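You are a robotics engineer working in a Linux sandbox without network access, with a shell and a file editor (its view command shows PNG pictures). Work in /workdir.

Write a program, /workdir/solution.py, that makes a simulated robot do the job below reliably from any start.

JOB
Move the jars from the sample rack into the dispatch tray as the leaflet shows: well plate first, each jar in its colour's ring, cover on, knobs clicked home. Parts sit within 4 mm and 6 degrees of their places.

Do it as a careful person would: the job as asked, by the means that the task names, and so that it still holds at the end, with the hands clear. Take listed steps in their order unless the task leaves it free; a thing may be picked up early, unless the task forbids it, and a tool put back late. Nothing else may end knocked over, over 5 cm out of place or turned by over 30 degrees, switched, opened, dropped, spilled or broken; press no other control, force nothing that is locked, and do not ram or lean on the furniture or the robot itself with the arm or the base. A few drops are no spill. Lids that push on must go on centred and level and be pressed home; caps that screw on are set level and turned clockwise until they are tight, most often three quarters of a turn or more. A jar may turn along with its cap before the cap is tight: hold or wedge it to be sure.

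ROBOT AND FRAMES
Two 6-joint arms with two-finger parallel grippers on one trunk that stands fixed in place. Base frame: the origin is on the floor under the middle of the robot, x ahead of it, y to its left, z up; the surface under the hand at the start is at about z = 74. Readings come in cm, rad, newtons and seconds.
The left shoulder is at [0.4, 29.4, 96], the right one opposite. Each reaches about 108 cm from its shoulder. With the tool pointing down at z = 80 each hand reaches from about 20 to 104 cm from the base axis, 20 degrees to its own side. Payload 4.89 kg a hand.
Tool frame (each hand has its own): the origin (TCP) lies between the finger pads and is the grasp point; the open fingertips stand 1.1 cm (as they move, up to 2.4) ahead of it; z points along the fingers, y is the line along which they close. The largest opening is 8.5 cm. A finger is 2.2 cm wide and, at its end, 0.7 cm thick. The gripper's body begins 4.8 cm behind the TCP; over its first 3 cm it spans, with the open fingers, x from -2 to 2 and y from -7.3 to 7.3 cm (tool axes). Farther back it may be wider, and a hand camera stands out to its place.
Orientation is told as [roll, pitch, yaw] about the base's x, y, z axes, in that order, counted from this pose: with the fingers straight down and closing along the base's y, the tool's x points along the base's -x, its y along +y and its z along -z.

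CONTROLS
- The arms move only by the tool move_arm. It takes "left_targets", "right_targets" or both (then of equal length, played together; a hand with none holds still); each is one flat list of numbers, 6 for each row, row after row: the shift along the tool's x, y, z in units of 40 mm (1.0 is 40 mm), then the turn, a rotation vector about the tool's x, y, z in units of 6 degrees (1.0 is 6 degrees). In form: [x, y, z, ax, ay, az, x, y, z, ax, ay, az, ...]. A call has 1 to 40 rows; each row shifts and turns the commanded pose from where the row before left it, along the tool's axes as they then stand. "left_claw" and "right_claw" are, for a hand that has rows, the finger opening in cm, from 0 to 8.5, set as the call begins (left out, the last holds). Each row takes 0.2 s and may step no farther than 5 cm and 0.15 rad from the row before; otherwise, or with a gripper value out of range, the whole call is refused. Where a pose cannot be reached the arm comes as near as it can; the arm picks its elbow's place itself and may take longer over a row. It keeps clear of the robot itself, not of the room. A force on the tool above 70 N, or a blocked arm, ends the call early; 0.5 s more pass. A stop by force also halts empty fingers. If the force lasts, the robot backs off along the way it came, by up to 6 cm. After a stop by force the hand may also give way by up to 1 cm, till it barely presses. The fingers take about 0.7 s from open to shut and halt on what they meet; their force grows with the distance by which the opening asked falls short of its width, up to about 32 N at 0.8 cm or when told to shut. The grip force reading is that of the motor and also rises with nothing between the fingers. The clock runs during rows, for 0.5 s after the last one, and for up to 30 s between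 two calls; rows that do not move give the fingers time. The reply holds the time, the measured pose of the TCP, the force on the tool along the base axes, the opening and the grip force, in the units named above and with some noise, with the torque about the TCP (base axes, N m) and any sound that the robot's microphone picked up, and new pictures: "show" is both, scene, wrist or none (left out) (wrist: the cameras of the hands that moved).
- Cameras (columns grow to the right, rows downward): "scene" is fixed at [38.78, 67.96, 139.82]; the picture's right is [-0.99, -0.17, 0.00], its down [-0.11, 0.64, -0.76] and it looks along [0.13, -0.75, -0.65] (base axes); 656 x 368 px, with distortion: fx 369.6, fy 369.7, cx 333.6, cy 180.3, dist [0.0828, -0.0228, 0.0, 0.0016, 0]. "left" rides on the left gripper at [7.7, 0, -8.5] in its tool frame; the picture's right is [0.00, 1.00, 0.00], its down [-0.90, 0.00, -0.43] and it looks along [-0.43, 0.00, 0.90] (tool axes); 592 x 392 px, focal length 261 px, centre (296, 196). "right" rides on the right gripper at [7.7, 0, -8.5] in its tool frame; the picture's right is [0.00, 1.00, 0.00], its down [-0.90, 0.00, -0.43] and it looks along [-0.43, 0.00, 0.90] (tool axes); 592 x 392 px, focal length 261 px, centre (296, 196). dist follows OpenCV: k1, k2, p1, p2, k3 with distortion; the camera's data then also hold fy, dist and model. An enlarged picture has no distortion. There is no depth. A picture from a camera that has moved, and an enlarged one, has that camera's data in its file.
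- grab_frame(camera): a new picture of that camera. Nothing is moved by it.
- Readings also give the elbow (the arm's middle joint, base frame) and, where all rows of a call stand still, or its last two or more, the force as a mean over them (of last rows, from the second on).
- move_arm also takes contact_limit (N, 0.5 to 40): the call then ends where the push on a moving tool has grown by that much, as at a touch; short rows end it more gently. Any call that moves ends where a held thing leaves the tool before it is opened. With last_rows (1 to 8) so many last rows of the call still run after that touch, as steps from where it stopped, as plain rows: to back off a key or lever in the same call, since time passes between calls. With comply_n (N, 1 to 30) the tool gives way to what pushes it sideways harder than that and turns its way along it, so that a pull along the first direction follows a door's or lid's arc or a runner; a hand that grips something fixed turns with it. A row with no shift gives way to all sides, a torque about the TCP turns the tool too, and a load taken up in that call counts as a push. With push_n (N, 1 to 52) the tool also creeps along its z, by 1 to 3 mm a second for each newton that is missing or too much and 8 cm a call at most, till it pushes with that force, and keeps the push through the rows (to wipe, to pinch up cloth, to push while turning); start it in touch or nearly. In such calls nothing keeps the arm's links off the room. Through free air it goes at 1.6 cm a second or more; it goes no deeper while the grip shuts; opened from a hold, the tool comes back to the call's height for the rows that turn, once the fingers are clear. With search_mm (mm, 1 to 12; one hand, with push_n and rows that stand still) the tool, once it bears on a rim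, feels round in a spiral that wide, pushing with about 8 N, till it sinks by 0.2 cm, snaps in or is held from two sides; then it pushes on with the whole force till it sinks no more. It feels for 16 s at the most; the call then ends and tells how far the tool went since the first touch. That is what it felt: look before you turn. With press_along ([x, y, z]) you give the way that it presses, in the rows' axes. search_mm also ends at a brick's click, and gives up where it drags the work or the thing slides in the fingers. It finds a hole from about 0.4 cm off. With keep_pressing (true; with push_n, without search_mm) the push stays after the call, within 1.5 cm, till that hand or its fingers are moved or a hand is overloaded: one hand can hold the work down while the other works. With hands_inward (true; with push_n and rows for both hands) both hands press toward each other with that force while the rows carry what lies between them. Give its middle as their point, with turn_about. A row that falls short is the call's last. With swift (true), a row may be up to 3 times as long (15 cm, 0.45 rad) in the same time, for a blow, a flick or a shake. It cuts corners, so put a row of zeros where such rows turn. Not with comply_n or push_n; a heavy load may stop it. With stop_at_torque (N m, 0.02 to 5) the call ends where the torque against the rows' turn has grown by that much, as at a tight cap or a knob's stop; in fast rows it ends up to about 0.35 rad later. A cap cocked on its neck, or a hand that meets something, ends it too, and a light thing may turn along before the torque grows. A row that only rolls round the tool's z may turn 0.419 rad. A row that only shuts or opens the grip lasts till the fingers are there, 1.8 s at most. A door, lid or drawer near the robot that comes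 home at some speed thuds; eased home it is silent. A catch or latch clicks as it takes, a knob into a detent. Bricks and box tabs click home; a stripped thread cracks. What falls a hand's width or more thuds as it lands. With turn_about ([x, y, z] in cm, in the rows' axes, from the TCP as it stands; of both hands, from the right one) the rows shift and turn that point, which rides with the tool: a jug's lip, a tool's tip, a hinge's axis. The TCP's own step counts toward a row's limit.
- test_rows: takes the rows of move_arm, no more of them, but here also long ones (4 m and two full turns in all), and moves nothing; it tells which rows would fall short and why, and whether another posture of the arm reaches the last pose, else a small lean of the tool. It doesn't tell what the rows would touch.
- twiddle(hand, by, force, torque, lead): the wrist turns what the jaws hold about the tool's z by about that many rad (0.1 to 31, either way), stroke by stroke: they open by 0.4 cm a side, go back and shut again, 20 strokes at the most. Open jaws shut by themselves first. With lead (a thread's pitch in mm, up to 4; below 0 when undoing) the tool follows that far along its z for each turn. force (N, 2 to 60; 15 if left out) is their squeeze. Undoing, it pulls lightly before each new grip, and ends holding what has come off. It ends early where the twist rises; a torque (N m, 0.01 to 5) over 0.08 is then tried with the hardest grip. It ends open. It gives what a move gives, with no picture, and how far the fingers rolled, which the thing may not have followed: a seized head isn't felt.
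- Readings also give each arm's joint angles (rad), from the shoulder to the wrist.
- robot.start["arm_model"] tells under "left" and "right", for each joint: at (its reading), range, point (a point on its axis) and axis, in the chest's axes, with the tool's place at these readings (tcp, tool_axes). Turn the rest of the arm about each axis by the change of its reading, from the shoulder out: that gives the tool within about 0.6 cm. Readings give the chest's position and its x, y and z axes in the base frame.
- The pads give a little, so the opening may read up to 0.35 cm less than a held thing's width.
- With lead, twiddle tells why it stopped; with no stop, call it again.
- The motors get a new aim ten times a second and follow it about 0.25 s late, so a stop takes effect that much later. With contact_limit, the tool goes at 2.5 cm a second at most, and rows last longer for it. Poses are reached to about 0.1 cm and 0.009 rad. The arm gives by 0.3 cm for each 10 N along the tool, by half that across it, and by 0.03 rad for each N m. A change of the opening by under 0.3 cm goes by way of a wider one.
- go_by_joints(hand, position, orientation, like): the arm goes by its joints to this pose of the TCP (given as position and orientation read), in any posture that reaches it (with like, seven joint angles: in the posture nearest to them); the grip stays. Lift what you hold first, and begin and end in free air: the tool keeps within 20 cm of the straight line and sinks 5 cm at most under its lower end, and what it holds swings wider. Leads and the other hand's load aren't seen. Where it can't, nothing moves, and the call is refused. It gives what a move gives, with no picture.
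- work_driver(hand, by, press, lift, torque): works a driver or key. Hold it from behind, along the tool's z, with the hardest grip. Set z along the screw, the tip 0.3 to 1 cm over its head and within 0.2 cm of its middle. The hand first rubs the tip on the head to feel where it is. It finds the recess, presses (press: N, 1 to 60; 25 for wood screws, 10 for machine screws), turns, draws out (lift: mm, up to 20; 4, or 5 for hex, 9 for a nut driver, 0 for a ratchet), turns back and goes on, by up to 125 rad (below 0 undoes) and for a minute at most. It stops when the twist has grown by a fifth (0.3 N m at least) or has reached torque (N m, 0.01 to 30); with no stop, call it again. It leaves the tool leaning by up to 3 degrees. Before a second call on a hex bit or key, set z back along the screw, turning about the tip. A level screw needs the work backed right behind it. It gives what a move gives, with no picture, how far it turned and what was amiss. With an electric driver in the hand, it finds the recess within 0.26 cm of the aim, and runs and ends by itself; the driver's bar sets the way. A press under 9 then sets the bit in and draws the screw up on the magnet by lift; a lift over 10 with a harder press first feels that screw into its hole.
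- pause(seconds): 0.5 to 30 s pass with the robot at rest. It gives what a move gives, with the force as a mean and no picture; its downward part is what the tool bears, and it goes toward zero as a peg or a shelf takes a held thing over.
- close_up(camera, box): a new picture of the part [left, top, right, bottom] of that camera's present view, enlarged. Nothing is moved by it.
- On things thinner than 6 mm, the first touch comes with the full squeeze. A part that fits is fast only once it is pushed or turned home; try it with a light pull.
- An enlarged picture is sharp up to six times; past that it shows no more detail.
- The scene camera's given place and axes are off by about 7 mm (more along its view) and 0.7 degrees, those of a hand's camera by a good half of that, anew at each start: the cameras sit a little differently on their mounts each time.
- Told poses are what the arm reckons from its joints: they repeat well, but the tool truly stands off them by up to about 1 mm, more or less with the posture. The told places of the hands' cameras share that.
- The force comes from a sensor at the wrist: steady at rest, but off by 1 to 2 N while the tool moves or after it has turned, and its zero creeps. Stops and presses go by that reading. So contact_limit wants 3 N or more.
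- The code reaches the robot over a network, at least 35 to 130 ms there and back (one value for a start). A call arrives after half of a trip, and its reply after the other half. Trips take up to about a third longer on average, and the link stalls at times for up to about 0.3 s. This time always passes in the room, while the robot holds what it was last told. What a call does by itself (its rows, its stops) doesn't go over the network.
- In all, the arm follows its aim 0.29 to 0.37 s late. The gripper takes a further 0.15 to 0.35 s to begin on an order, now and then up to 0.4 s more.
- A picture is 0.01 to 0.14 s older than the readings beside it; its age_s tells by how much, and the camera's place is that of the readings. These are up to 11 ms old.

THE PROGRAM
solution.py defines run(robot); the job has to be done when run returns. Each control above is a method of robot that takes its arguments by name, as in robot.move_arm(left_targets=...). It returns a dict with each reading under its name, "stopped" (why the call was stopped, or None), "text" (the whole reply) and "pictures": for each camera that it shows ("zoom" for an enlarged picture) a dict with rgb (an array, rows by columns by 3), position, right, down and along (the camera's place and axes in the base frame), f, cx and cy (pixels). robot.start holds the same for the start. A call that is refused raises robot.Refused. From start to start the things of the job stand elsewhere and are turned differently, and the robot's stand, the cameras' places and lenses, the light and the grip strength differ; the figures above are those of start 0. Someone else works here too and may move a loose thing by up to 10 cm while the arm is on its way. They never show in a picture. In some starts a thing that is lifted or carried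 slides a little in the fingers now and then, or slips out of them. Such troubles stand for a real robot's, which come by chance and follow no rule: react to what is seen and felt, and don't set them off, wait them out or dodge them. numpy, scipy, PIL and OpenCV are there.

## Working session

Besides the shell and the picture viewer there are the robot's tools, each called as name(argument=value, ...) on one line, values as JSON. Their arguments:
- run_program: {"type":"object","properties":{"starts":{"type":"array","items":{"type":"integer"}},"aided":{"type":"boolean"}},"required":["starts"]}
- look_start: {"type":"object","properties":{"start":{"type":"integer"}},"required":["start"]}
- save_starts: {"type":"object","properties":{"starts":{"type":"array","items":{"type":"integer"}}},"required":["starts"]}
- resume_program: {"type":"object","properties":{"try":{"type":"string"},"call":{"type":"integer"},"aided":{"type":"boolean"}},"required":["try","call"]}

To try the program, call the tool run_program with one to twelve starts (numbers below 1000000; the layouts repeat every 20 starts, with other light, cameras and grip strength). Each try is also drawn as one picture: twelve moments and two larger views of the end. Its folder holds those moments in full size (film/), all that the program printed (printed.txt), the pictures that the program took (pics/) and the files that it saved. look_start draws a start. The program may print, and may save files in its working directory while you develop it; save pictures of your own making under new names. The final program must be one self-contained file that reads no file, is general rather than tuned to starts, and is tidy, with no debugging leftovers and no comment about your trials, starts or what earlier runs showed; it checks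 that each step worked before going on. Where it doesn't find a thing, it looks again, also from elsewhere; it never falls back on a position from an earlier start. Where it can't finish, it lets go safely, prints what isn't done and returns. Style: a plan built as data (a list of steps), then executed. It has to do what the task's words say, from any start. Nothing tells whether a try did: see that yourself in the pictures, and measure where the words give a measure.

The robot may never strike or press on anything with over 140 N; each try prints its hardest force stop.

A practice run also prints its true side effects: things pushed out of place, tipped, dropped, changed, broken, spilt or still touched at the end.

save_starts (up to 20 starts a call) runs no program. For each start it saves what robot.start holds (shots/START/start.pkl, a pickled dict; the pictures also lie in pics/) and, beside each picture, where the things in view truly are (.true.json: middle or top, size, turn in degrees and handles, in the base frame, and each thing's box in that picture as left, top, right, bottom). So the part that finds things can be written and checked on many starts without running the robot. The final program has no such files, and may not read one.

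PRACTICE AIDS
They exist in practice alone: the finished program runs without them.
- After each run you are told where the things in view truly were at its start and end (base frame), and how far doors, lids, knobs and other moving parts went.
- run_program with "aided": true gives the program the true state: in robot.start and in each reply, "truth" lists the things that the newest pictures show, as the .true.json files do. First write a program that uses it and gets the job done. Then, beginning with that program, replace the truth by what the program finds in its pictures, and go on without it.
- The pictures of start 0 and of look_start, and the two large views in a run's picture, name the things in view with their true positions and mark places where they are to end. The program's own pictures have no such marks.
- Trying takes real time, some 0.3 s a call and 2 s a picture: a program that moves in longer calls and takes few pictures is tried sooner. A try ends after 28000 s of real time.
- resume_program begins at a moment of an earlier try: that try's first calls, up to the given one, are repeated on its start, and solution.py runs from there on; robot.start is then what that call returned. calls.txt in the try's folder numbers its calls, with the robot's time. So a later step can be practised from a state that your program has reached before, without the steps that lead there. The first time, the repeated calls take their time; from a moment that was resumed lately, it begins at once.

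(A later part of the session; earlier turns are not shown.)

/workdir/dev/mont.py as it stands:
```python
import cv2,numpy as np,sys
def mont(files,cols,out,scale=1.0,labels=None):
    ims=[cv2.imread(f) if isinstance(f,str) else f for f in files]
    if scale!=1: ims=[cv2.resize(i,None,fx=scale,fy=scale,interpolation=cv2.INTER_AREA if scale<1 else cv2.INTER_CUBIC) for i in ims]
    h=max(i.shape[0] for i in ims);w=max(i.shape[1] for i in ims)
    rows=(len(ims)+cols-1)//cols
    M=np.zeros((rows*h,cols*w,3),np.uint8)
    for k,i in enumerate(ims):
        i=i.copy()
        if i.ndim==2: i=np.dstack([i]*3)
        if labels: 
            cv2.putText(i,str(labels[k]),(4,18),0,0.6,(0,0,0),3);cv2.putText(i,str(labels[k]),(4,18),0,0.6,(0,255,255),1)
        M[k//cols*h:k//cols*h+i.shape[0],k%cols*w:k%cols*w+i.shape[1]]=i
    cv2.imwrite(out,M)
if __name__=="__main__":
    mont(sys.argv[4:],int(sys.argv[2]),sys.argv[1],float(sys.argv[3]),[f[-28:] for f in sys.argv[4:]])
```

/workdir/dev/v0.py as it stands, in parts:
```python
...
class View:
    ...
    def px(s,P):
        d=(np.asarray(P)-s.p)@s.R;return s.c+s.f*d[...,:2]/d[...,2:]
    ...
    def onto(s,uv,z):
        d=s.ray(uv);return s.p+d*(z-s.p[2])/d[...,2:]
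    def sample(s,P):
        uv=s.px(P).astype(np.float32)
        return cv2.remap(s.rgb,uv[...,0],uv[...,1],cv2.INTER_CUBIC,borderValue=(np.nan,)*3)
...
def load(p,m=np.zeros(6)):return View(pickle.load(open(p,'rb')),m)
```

View /workdir/view/a.png

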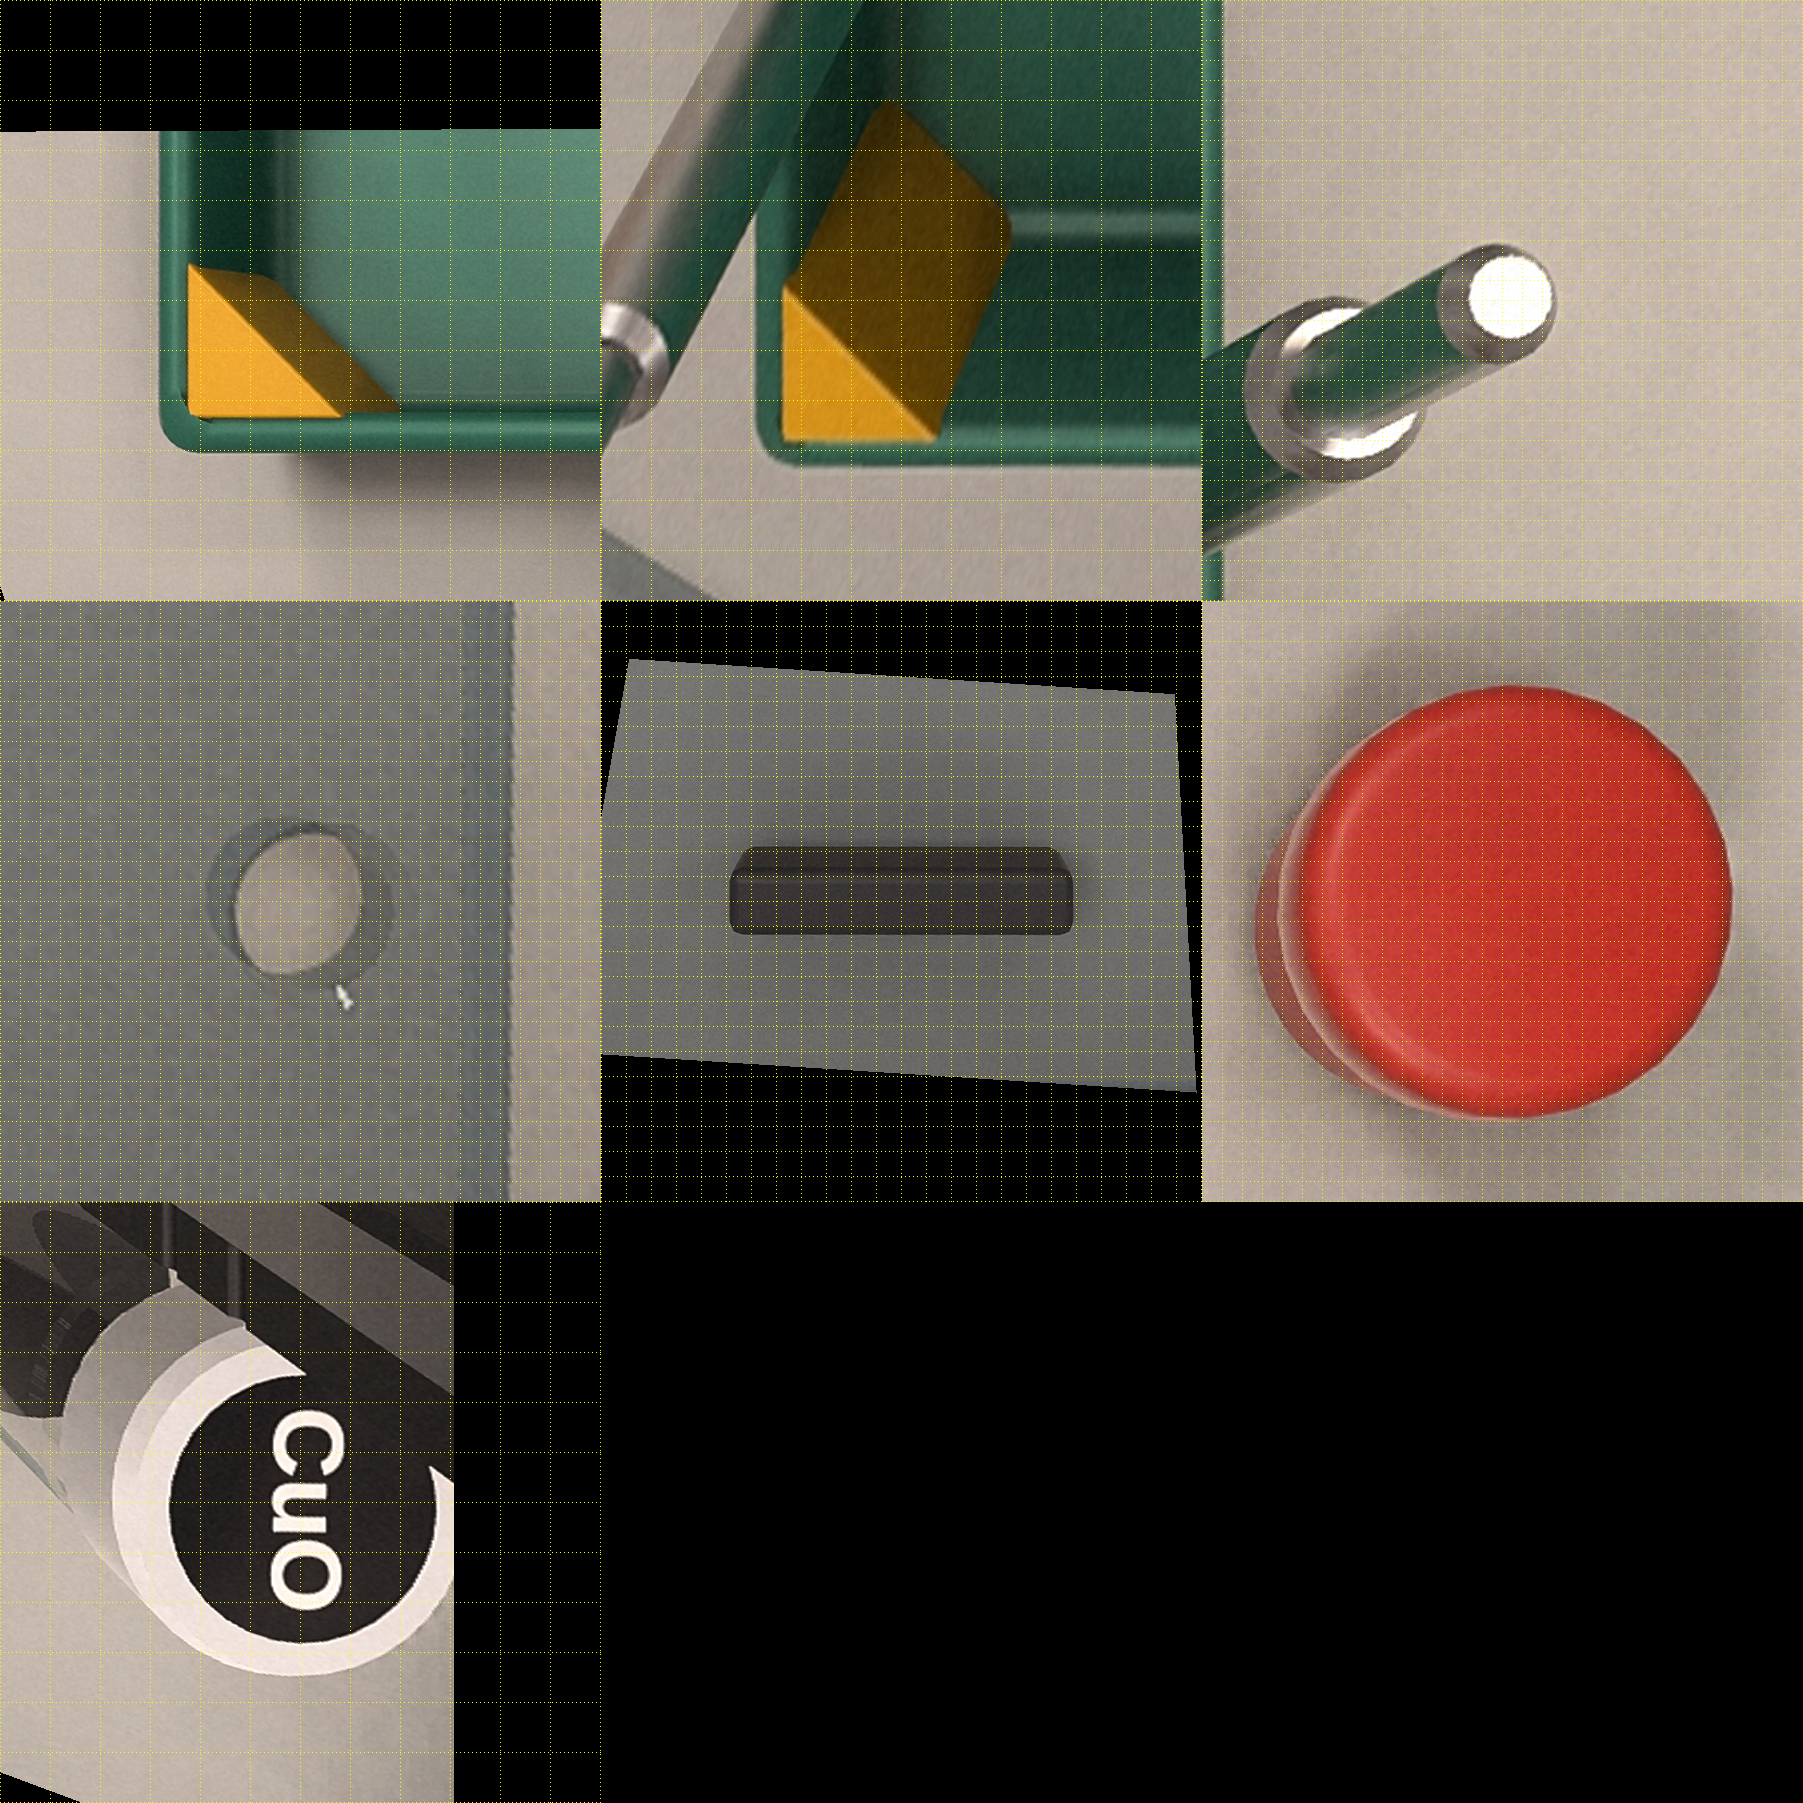

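View /workdir/view/b.png

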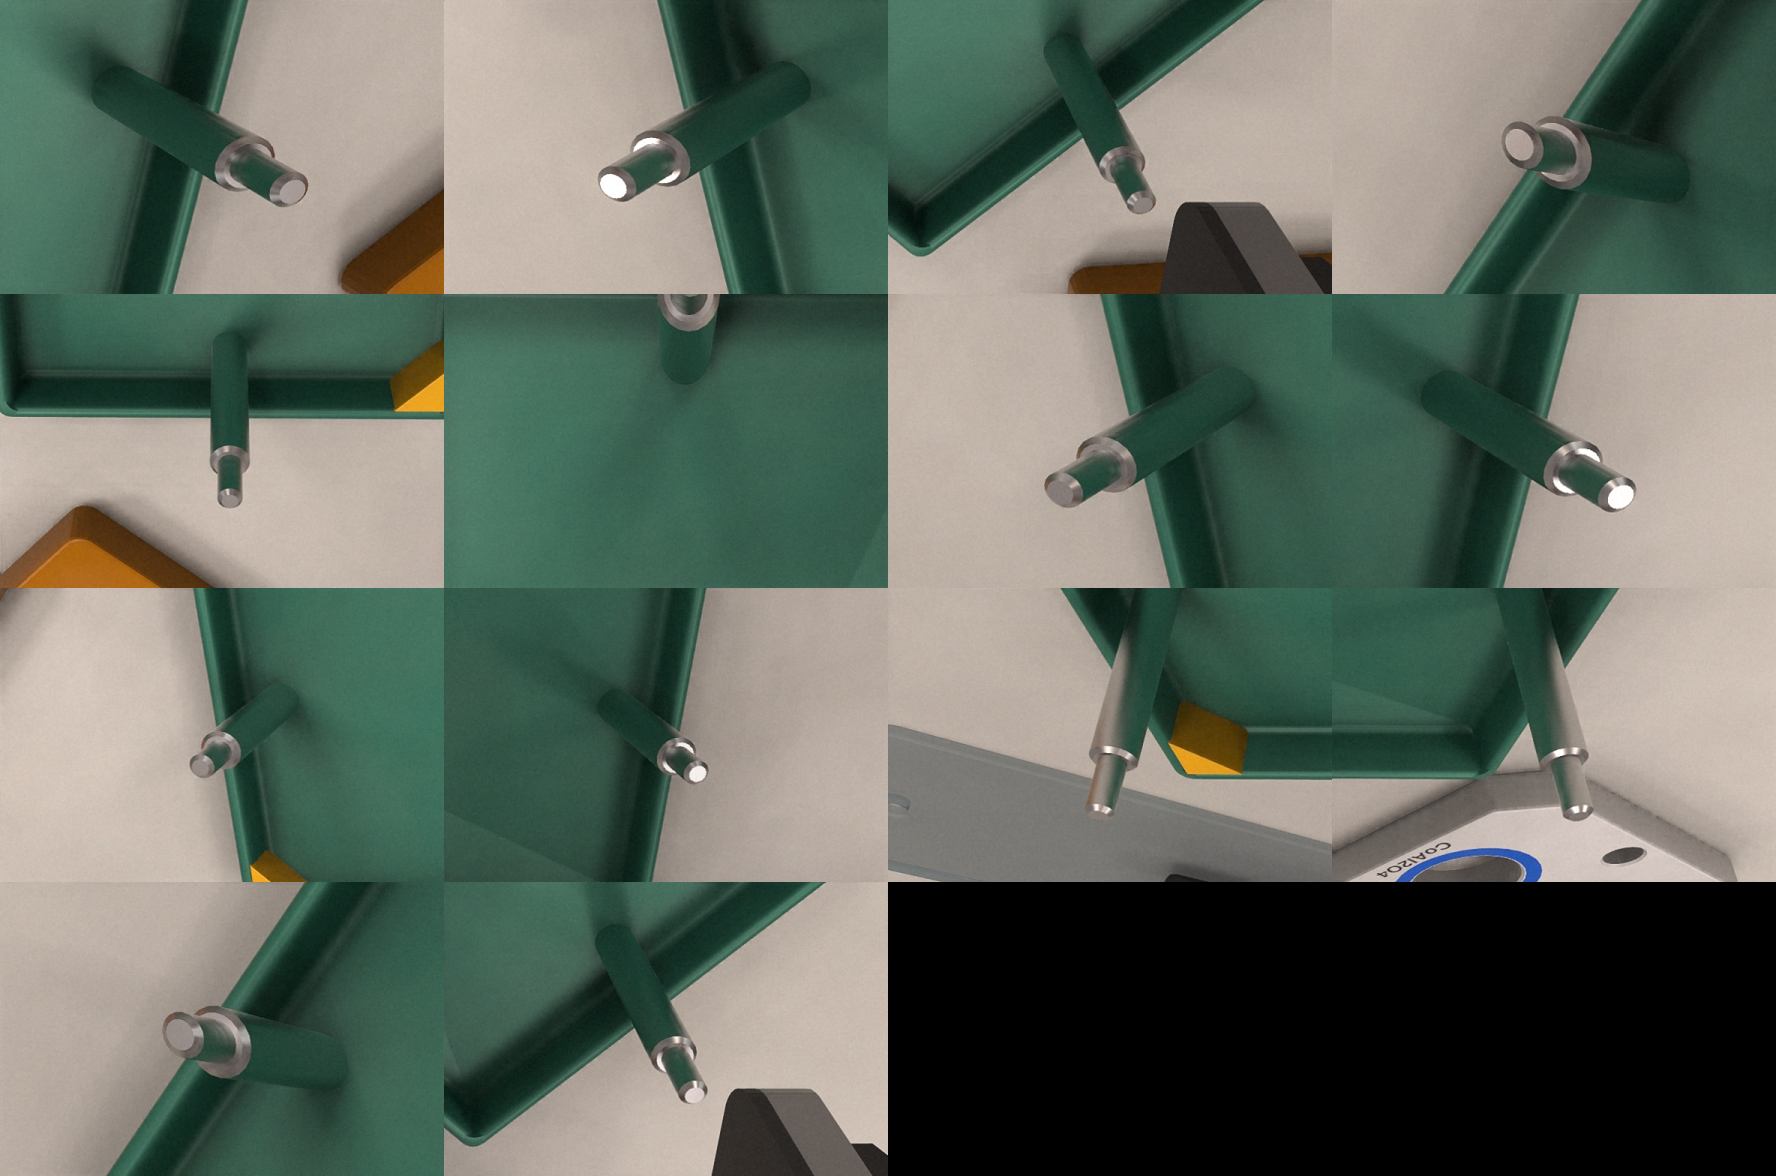

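save_starts(starts=[20,21,22,23,24,25,26,27,28,29,30,31,32,33,34,35,36,37,38,39])

```text
shots/20: start.pkl, pics/000_scene.true.json, pics/000_right.true.json, pics/000_left.true.json
shots/21: start.pkl, pics/000_scene.true.json, pics/000_right.true.json, pics/000_left.true.json
shots/22: start.pkl, pics/000_scene.true.json, pics/000_right.true.json, pics/000_left.true.json
shots/23: start.pkl, pics/000_scene.true.json, pics/000_right.true.json, pics/000_left.true.json
shots/24: start.pkl, pics/000_scene.true.json, pics/000_right.true.json, pics/000_left.true.json
shots/25: start.pkl, pics/000_scene.true.json, pics/000_right.true.json, pics/000_left.true.json
shots/26: start.pkl, pics/000_scene.true.json, pics/000_right.true.json, pics/000_left.true.json
shots/27: start.pkl, pics/000_scene.true.json, pics/000_right.true.json, pics/000_left.true.json
shots/28: start.pkl, pics/000_scene.true.json, pics/000_right.true.json, pics/000_left.true.json
shots/29: start.pkl, pics/000_scene.true.json, pics/000_right.true.json, pics/000_left.true.json
shots/30: start.pkl, pics/000_scene.true.json, pics/000_right.true.json, pics/000_left.true.json
shots/31: start.pkl, pics/000_scene.true.json, pics/000_right.true.json, pics/000_left.true.json
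shots/32: start.pkl, pics/000_scene.true.json, pics/000_right.true.json, pics/000_left.true.json
shots/33: start.pkl, pics/000_scene.true.json, pics/000_right.true.json, pics/000_left.true.json
shots/34: start.pkl, pics/000_scene.true.json, pics/000_right.true.json, pics/000_left.true.json
shots/35: start.pkl, pics/000_scene.true.json, pics/000_right.true.json, pics/000_left.true.json
shots/36: start.pkl, pics/000_scene.true.json, pics/000_right.true.json, pics/000_left.true.json
shots/37: start.pkl, pics/000_scene.true.json, pics/000_right.true.json, pics/000_left.true.json
shots/38: start.pkl, pics/000_scene.true.json, pics/000_right.true.json, pics/000_left.true.json
shots/39: start.pkl, pics/000_scene.true.json, pics/000_right.true.json, pics/000_left.true.json
```

save_starts(starts=[40,41,42,43,44,45,46,47,48,49,50,51,52,53,54,55,56,57,58,59])

```text
shots/40: start.pkl, pics/000_scene.true.json, pics/000_right.true.json, pics/000_left.true.json
shots/41: start.pkl, pics/000_scene.true.json, pics/000_right.true.json, pics/000_left.true.json
shots/42: start.pkl, pics/000_scene.true.json, pics/000_right.true.json, pics/000_left.true.json
shots/43: start.pkl, pics/000_scene.true.json, pics/000_right.true.json, pics/000_left.true.json
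shots/44: start.pkl, pics/000_scene.true.json, pics/000_right.true.json, pics/000_left.true.json
shots/45: start.pkl, pics/000_scene.true.json, pics/000_right.true.json, pics/000_left.true.json
shots/46: start.pkl, pics/000_scene.true.json, pics/000_right.true.json, pics/000_left.true.json
shots/47: start.pkl, pics/000_scene.true.json, pics/000_right.true.json, pics/000_left.true.json
shots/48: start.pkl, pics/000_scene.true.json, pics/000_right.true.json, pics/000_left.true.json
shots/49: start.pkl, pics/000_scene.true.json, pics/000_right.true.json, pics/000_left.true.json
shots/50: start.pkl, pics/000_scene.true.json, pics/000_right.true.json, pics/000_left.true.json
shots/51: start.pkl, pics/000_scene.true.json, pics/000_right.true.json, pics/000_left.true.json
shots/52: start.pkl, pics/000_scene.true.json, pics/000_right.true.json, pics/000_left.true.json
shots/53: start.pkl, pics/000_scene.true.json, pics/000_right.true.json, pics/000_left.true.json
shots/54: start.pkl, pics/000_scene.true.json, pics/000_right.true.json, pics/000_left.true.json
shots/55: start.pkl, pics/000_scene.true.json, pics/000_right.true.json, pics/000_left.true.json
shots/56: start.pkl, pics/000_scene.true.json, pics/000_right.true.json, pics/000_left.true.json
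shots/57: start.pkl, pics/000_scene.true.json, pics/000_right.true.json, pics/000_left.true.json
shots/58: start.pkl, pics/000_scene.true.json, pics/000_right.true.json, pics/000_left.true.json
shots/59: start.pkl, pics/000_scene.true.json, pics/000_right.true.json, pics/000_left.true.json
```

```bash
cd /workdir; python3 - <<'E'
import sys,json
sys.path.insert(0,'dev')
from mont import mont
mont([f'shots/{i}/pics/000_right.png' for i in range(20,40)],4,f'view/a.png',0.8,list(range(20,40)))
mont([f'shots/{i}/pics/000_left.png' for i in range(40,60)],4,f'view/b.png',0.8,list(range(40,60)))
for i in (0,20,40,1,21,41):
    t=json.load(open(f'shots/{i}/pics/000_scene.true.json'))
    print(i,[(x['centre'],x.get('yaw')) for x in t['things']][:5])
E
```

```text
0 [([43.9, 3.9, 77.6], 126.0), ([54.2, 27.4, 74.7], 1.0), ([83.5, -29.1, 76.6], -131.0), ([63.8, -23.4, 77.0], -120.0), ([69.8, -18.5, 77.0], -5.0)]
20 [([43.9, 3.9, 77.6], 126.0), ([54.2, 27.4, 74.7], 1.0), ([83.5, -29.1, 76.6], -131.0), ([63.8, -23.4, 77.0], -120.0), ([69.8, -18.5, 77.0], -5.0)]
40 [([43.9, 3.9, 77.6], 126.0), ([54.2, 27.4, 74.7], 1.0), ([83.5, -29.1, 76.6], -131.0), ([63.8, -23.4, 77.0], -120.0), ([69.8, -18.5, 77.0], -5.0)]
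1 [([63.3, 23.2, 77.6], -87.0), ([65.8, 47.7, 74.7], 5.0), ([49.1, 27.5, 76.6], 174.0), ([56.1, -8.5, 76.6], -38.0), ([79.8, 2.8, 77.0], 1.0)]
21 [([63.3, 23.2, 77.6], -87.0), ([65.8, 47.7, 74.7], 5.0), ([49.1, 27.5, 76.6], 174.0), ([56.1, -8.5, 76.6], -38.0), ([79.8, 2.8, 77.0], 1.0)]
41 [([63.3, 23.2, 77.6], -87.0), ([65.8, 47.7, 74.7], 5.0), ([49.1, 27.5, 76.6], 174.0), ([56.1, -8.5, 76.6], -38.0), ([79.8, 2.8, 77.0], 1.0)]
```

View /workdir/view/a.png

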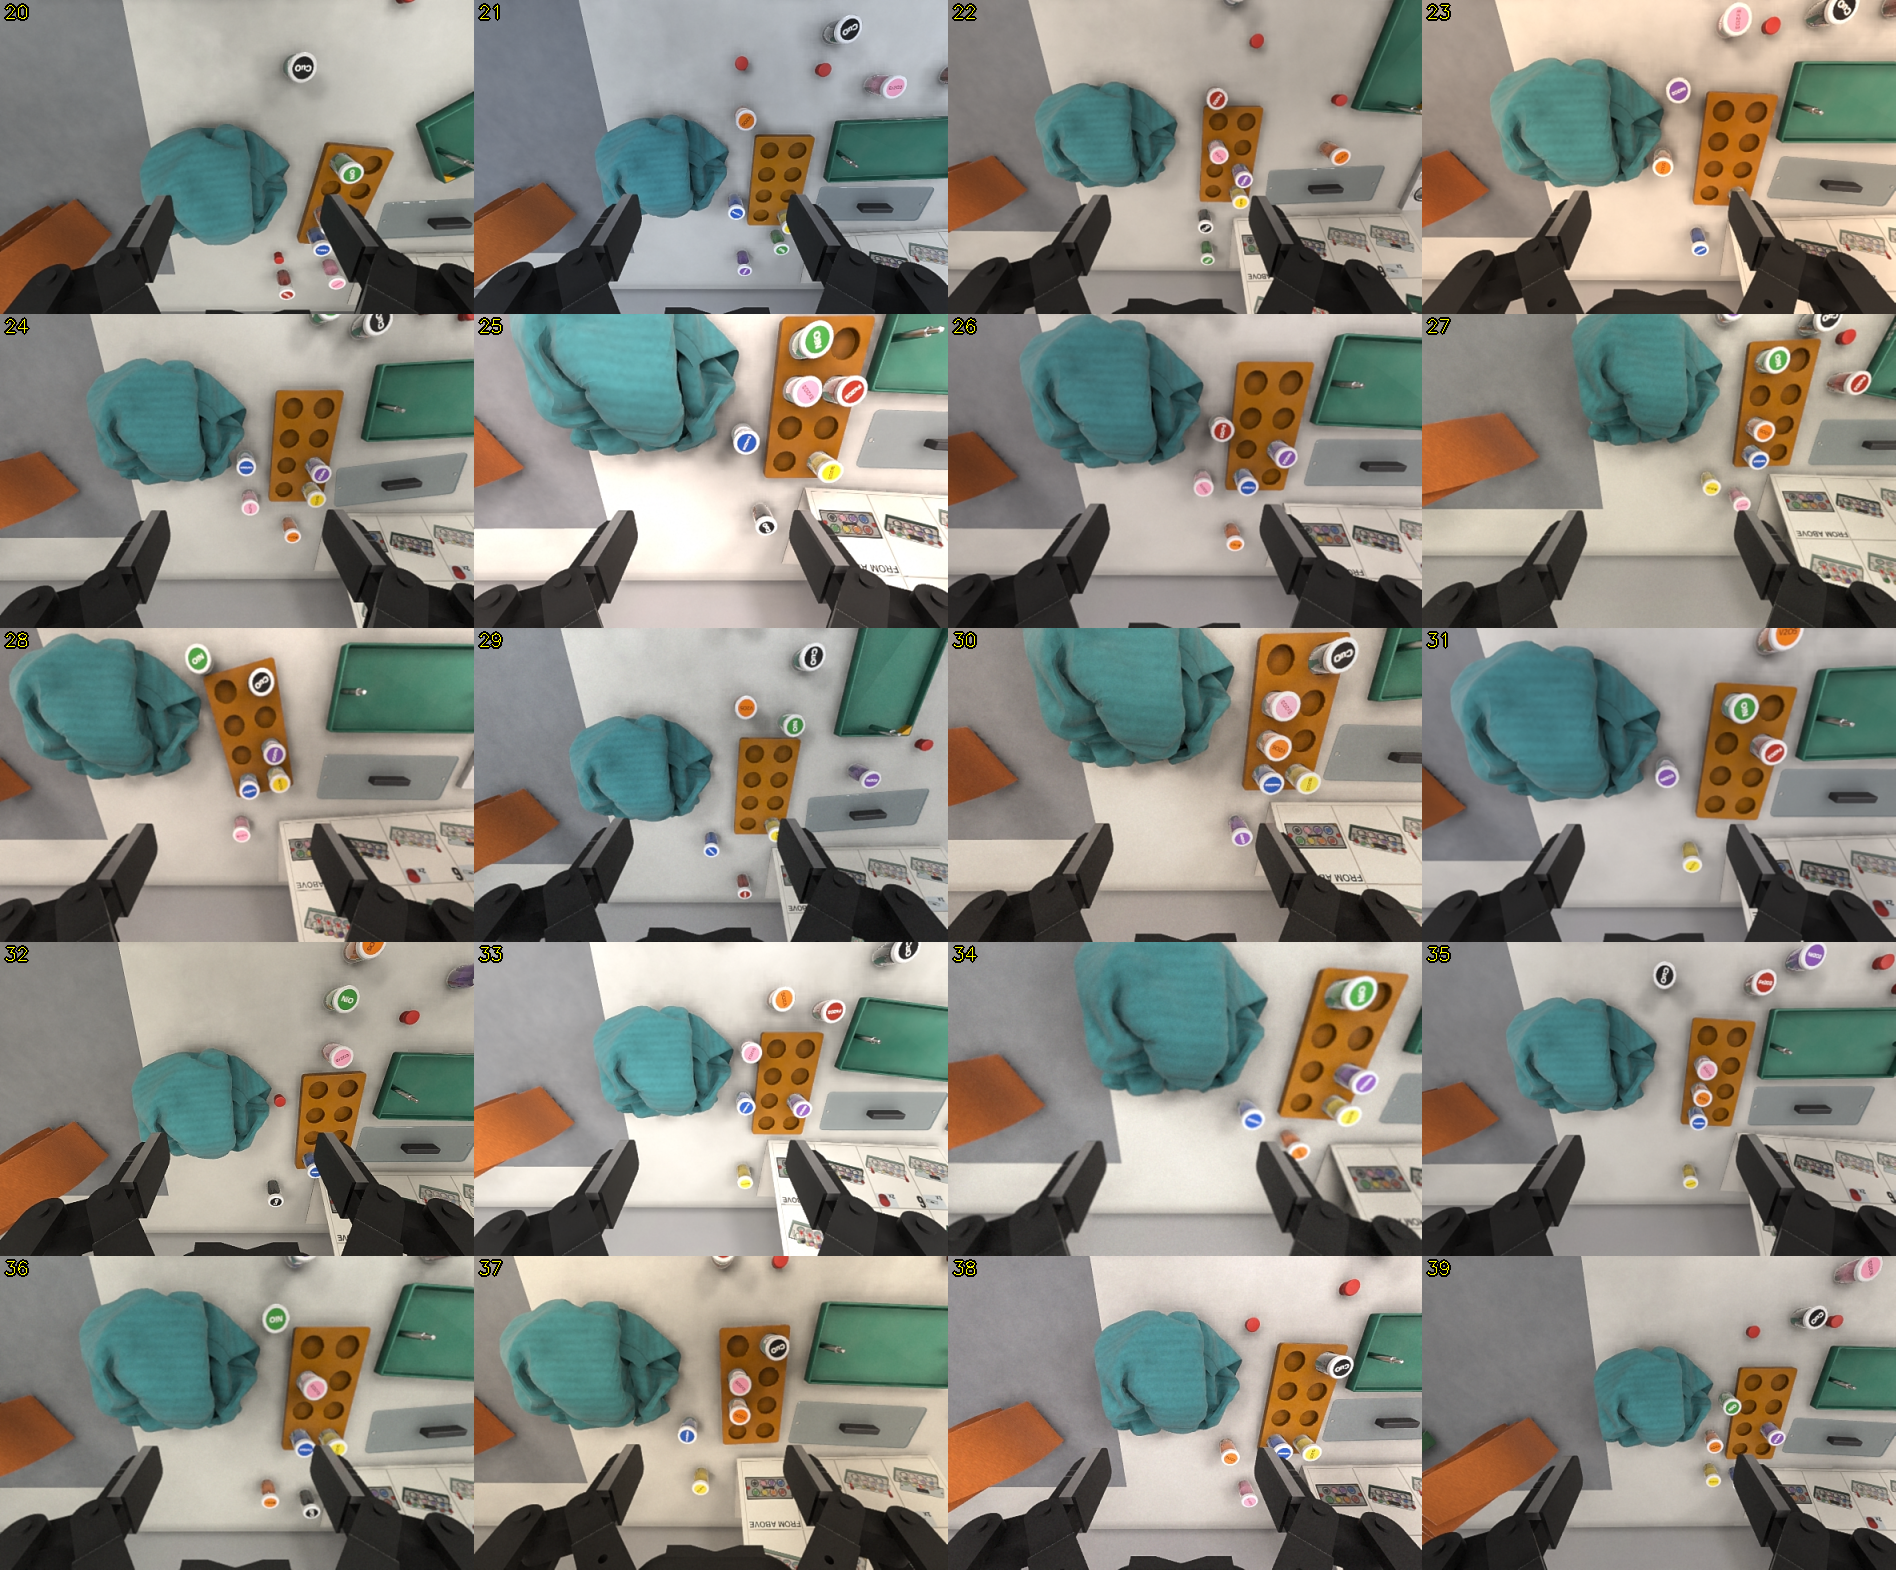

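View /workdir/view/b.png

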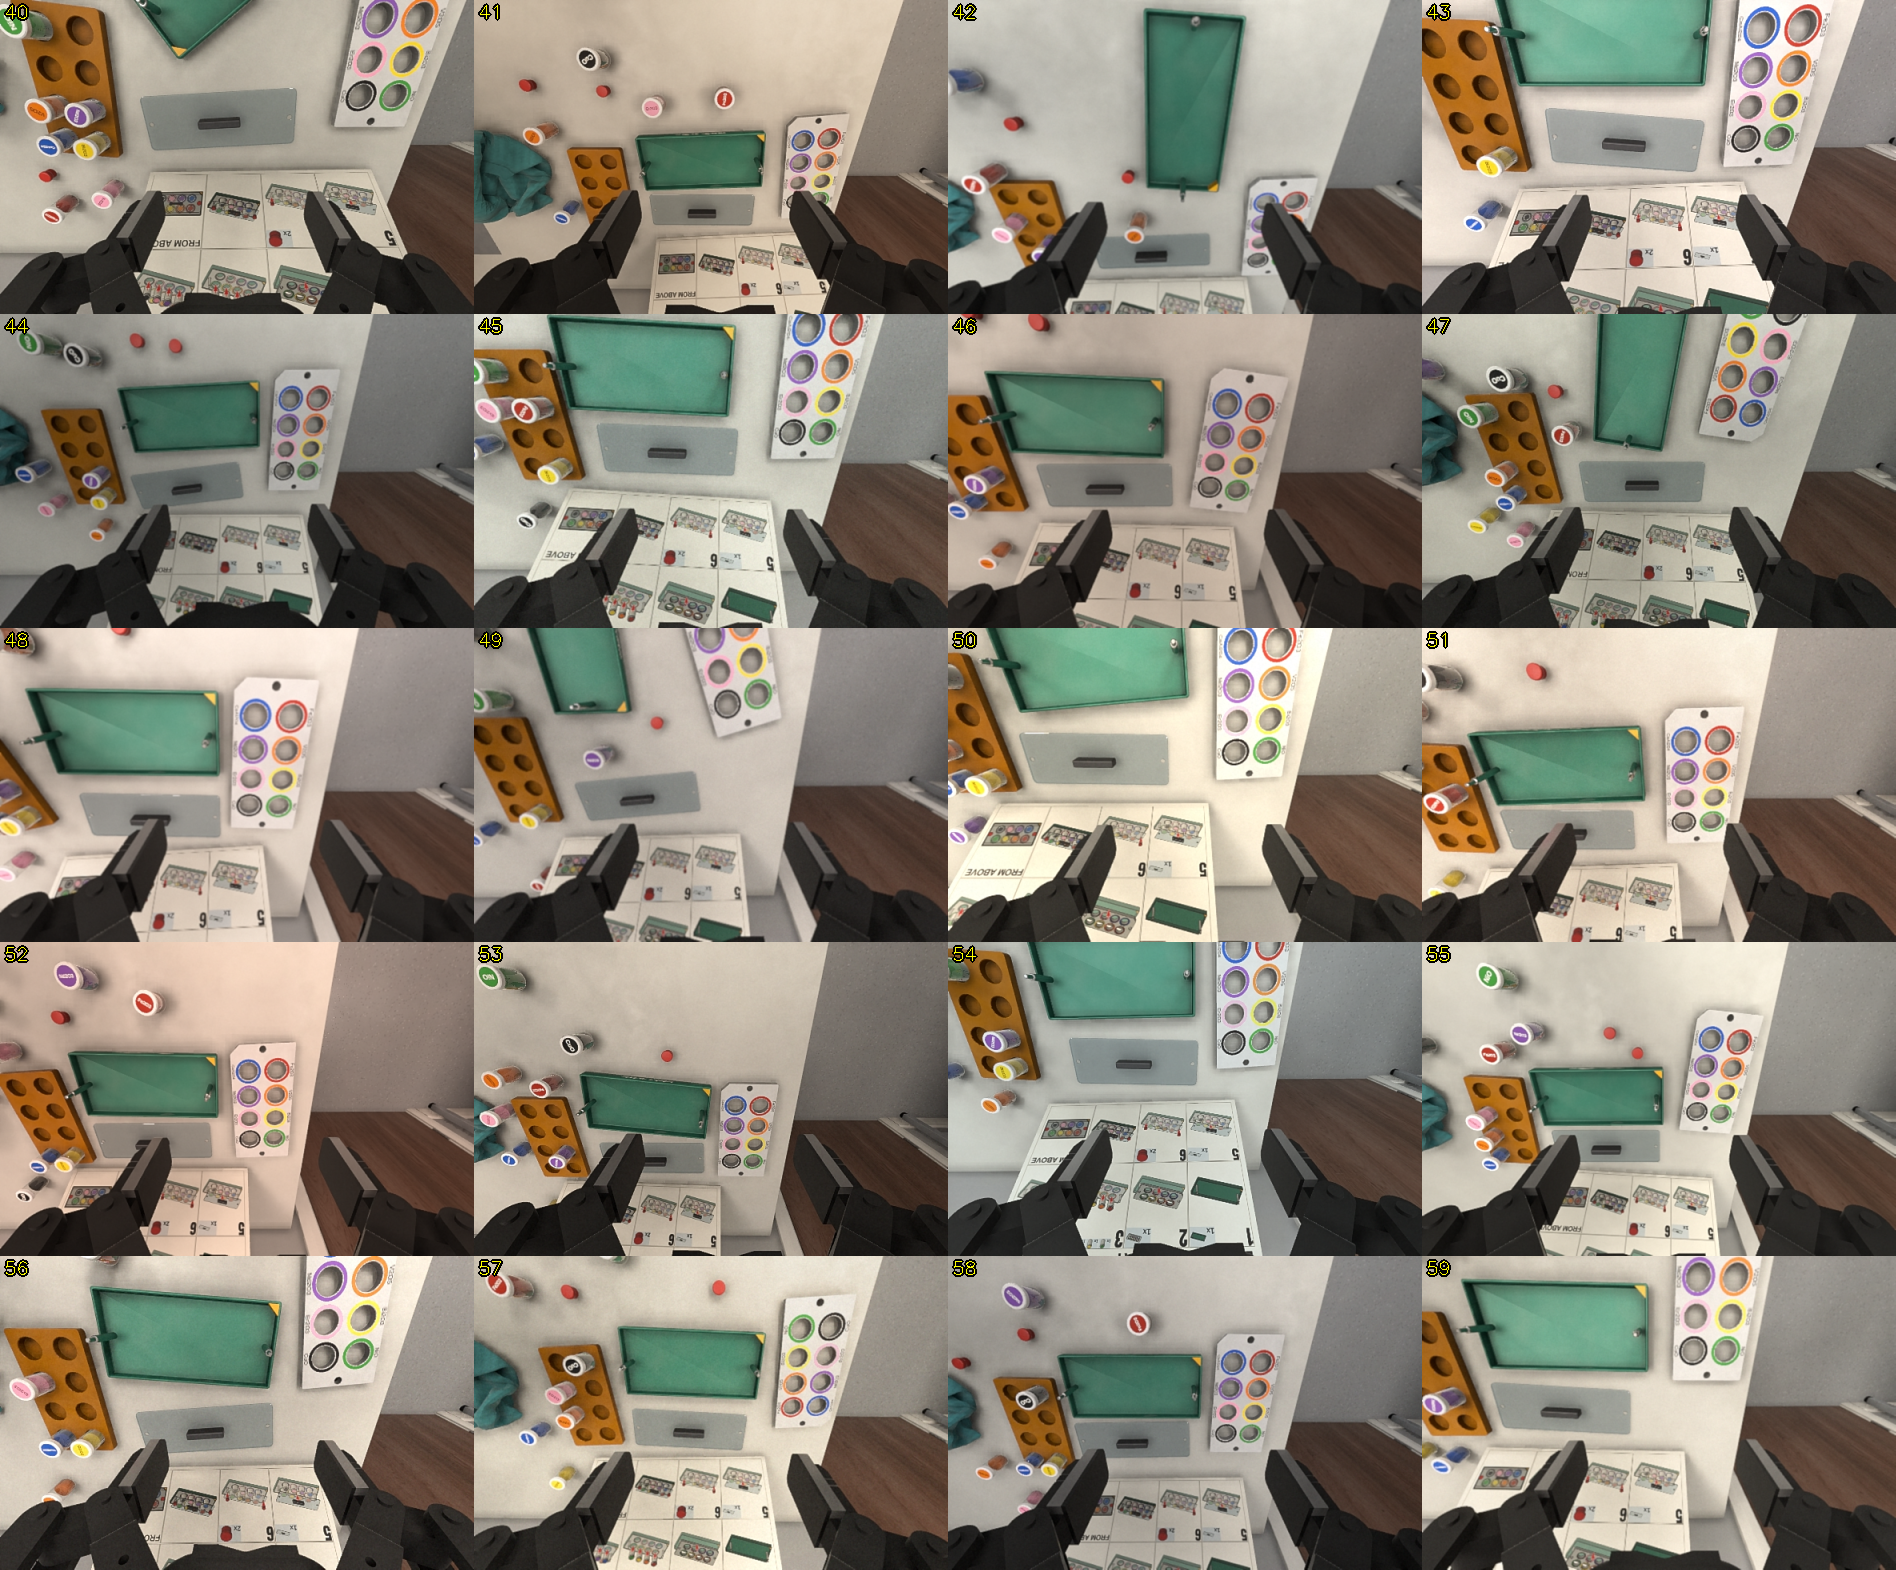

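```bash
cd /workdir; cat > dev/m4.py <<'E'
import sys;sys.path.insert(0,'dev')
from v0 import *;from mont import mont
def white_of(rgb):
    p=rgb[::3,::3].reshape(-1,3);lo=p.min(1);hi=p.max(1)
    p=p[(hi-lo)<0.3*hi];g=p.mean(1)
    a,b=np.percentile(g,[60,90]);return np.median(p[(g>=a)&(g<=b)],0)
H1=np.zeros((100,360));H2=np.zeros((130,360));H3=np.zeros((130,100))
for i in range(60):
  s=pickle.load(open(f'shots/{i}/start.pkl','rb'))
  for c in('left','right'):
    rgb=cv2.GaussianBlur(s['pictures'][c]['rgb'].astype(np.float32),(0,0),0.6);w=white_of(rgb)
    b=rgb/w;hsv=cv2.cvtColor(b,cv2.COLOR_RGB2HSV)
    flat=(cv2.dilate(b,np.ones((3,3)))-cv2.erode(b,np.ones((3,3)))).max(2)<0.12
    h,s_,v=hsv[flat].T;h=(h+60)%360
    H1+=np.histogram2d(s_[v>0.25],h[v>0.25],[100,360],[[0,1],[0,360]])[0];k=s_>0.22
    H2+=np.histogram2d(v[k],h[k],[130,360],[[0,1.3],[0,360]])[0]
    q=b[flat];H3+=np.histogram2d(v,(q[:,2]+q[:,1]-2*q[:,0])/2/v,[130,100],[[0,1.3],[-.25,.25]])[0]
def im(H):
    I=cv2.applyColorMap((np.log1p(H)/np.log1p(H.max())*255).astype(np.uint8),cv2.COLORMAP_INFERNO);I=cv2.resize(I,None,fx=4,fy=3,interpolation=0)
    I[::30,::3]=200;I[::3,::40]=200;return I
mont([im(H1),im(H2),im(H3)],1,'view/a.png')
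m=np.load('dev/m0.npy');v=load('runs/002_start0/leaf.pkl',m)
# leaflet corners (rotated picture coordinates -> raw)
for uv in [(150,291),(443,288)]: print(v.onto((591-uv[0],391-uv[1]),74.15))
def res(x):
    c,yaw,sl,L=np.r_[x[:2],74.15],x[2],x[3],x[4];a=np.array([np.cos(yaw),np.sin(yaw),0]);b=np.array([-a[1]*np.cos(sl),a[0]*np.cos(sl),np.sin(sl)])
    P=[c-21*a,c+21*a,c+L*b,c-21*a+20*b,c+21*a+20*b];u=np.array([591,391])-v.px(np.array(P))
    return u
print(res([76.1,9.9,np.radians(-89),np.radians(55),32.2]))
ims=[]
for sl in (55,60,62):
    sl=np.radians(sl);yaw=np.radians(-89);a=np.array([np.cos(yaw),np.sin(yaw),0]);b=np.array([-a[1]*np.cos(sl),a[0]*np.cos(sl),np.sin(sl)])
    x,y=np.meshgrid(np.arange(-24,24,.08),np.arange(36,-2,-.08));P=np.array([76.1,9.9,74.15])+x[...,None]*a+y[...,None]*b
    for vv in (v,View(pickle.load(open('shots/0/start.pkl','rb'))['pictures']['left'],m)):
        I=np.nan_to_num(vv.sample(P)).clip(0,255).astype(np.uint8)[...,::-1].copy();I[::25,::4]=(255,0,0);I[::4,::25]=(255,0,0);ims.append(I)
mont(ims,2,'view/b.png')
E
python3 dev/m4.py
```

```text
[76.50718484 31.05603586 74.15      ]
[ 77.13438786 -11.45343592  74.15      ]
[[148.27630867 294.86325583]
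 [442.94052551 291.23711546]
 [294.5384273   93.85090584]
 [163.47776591 161.68564018]
 [425.35507311 160.15977253]]
```

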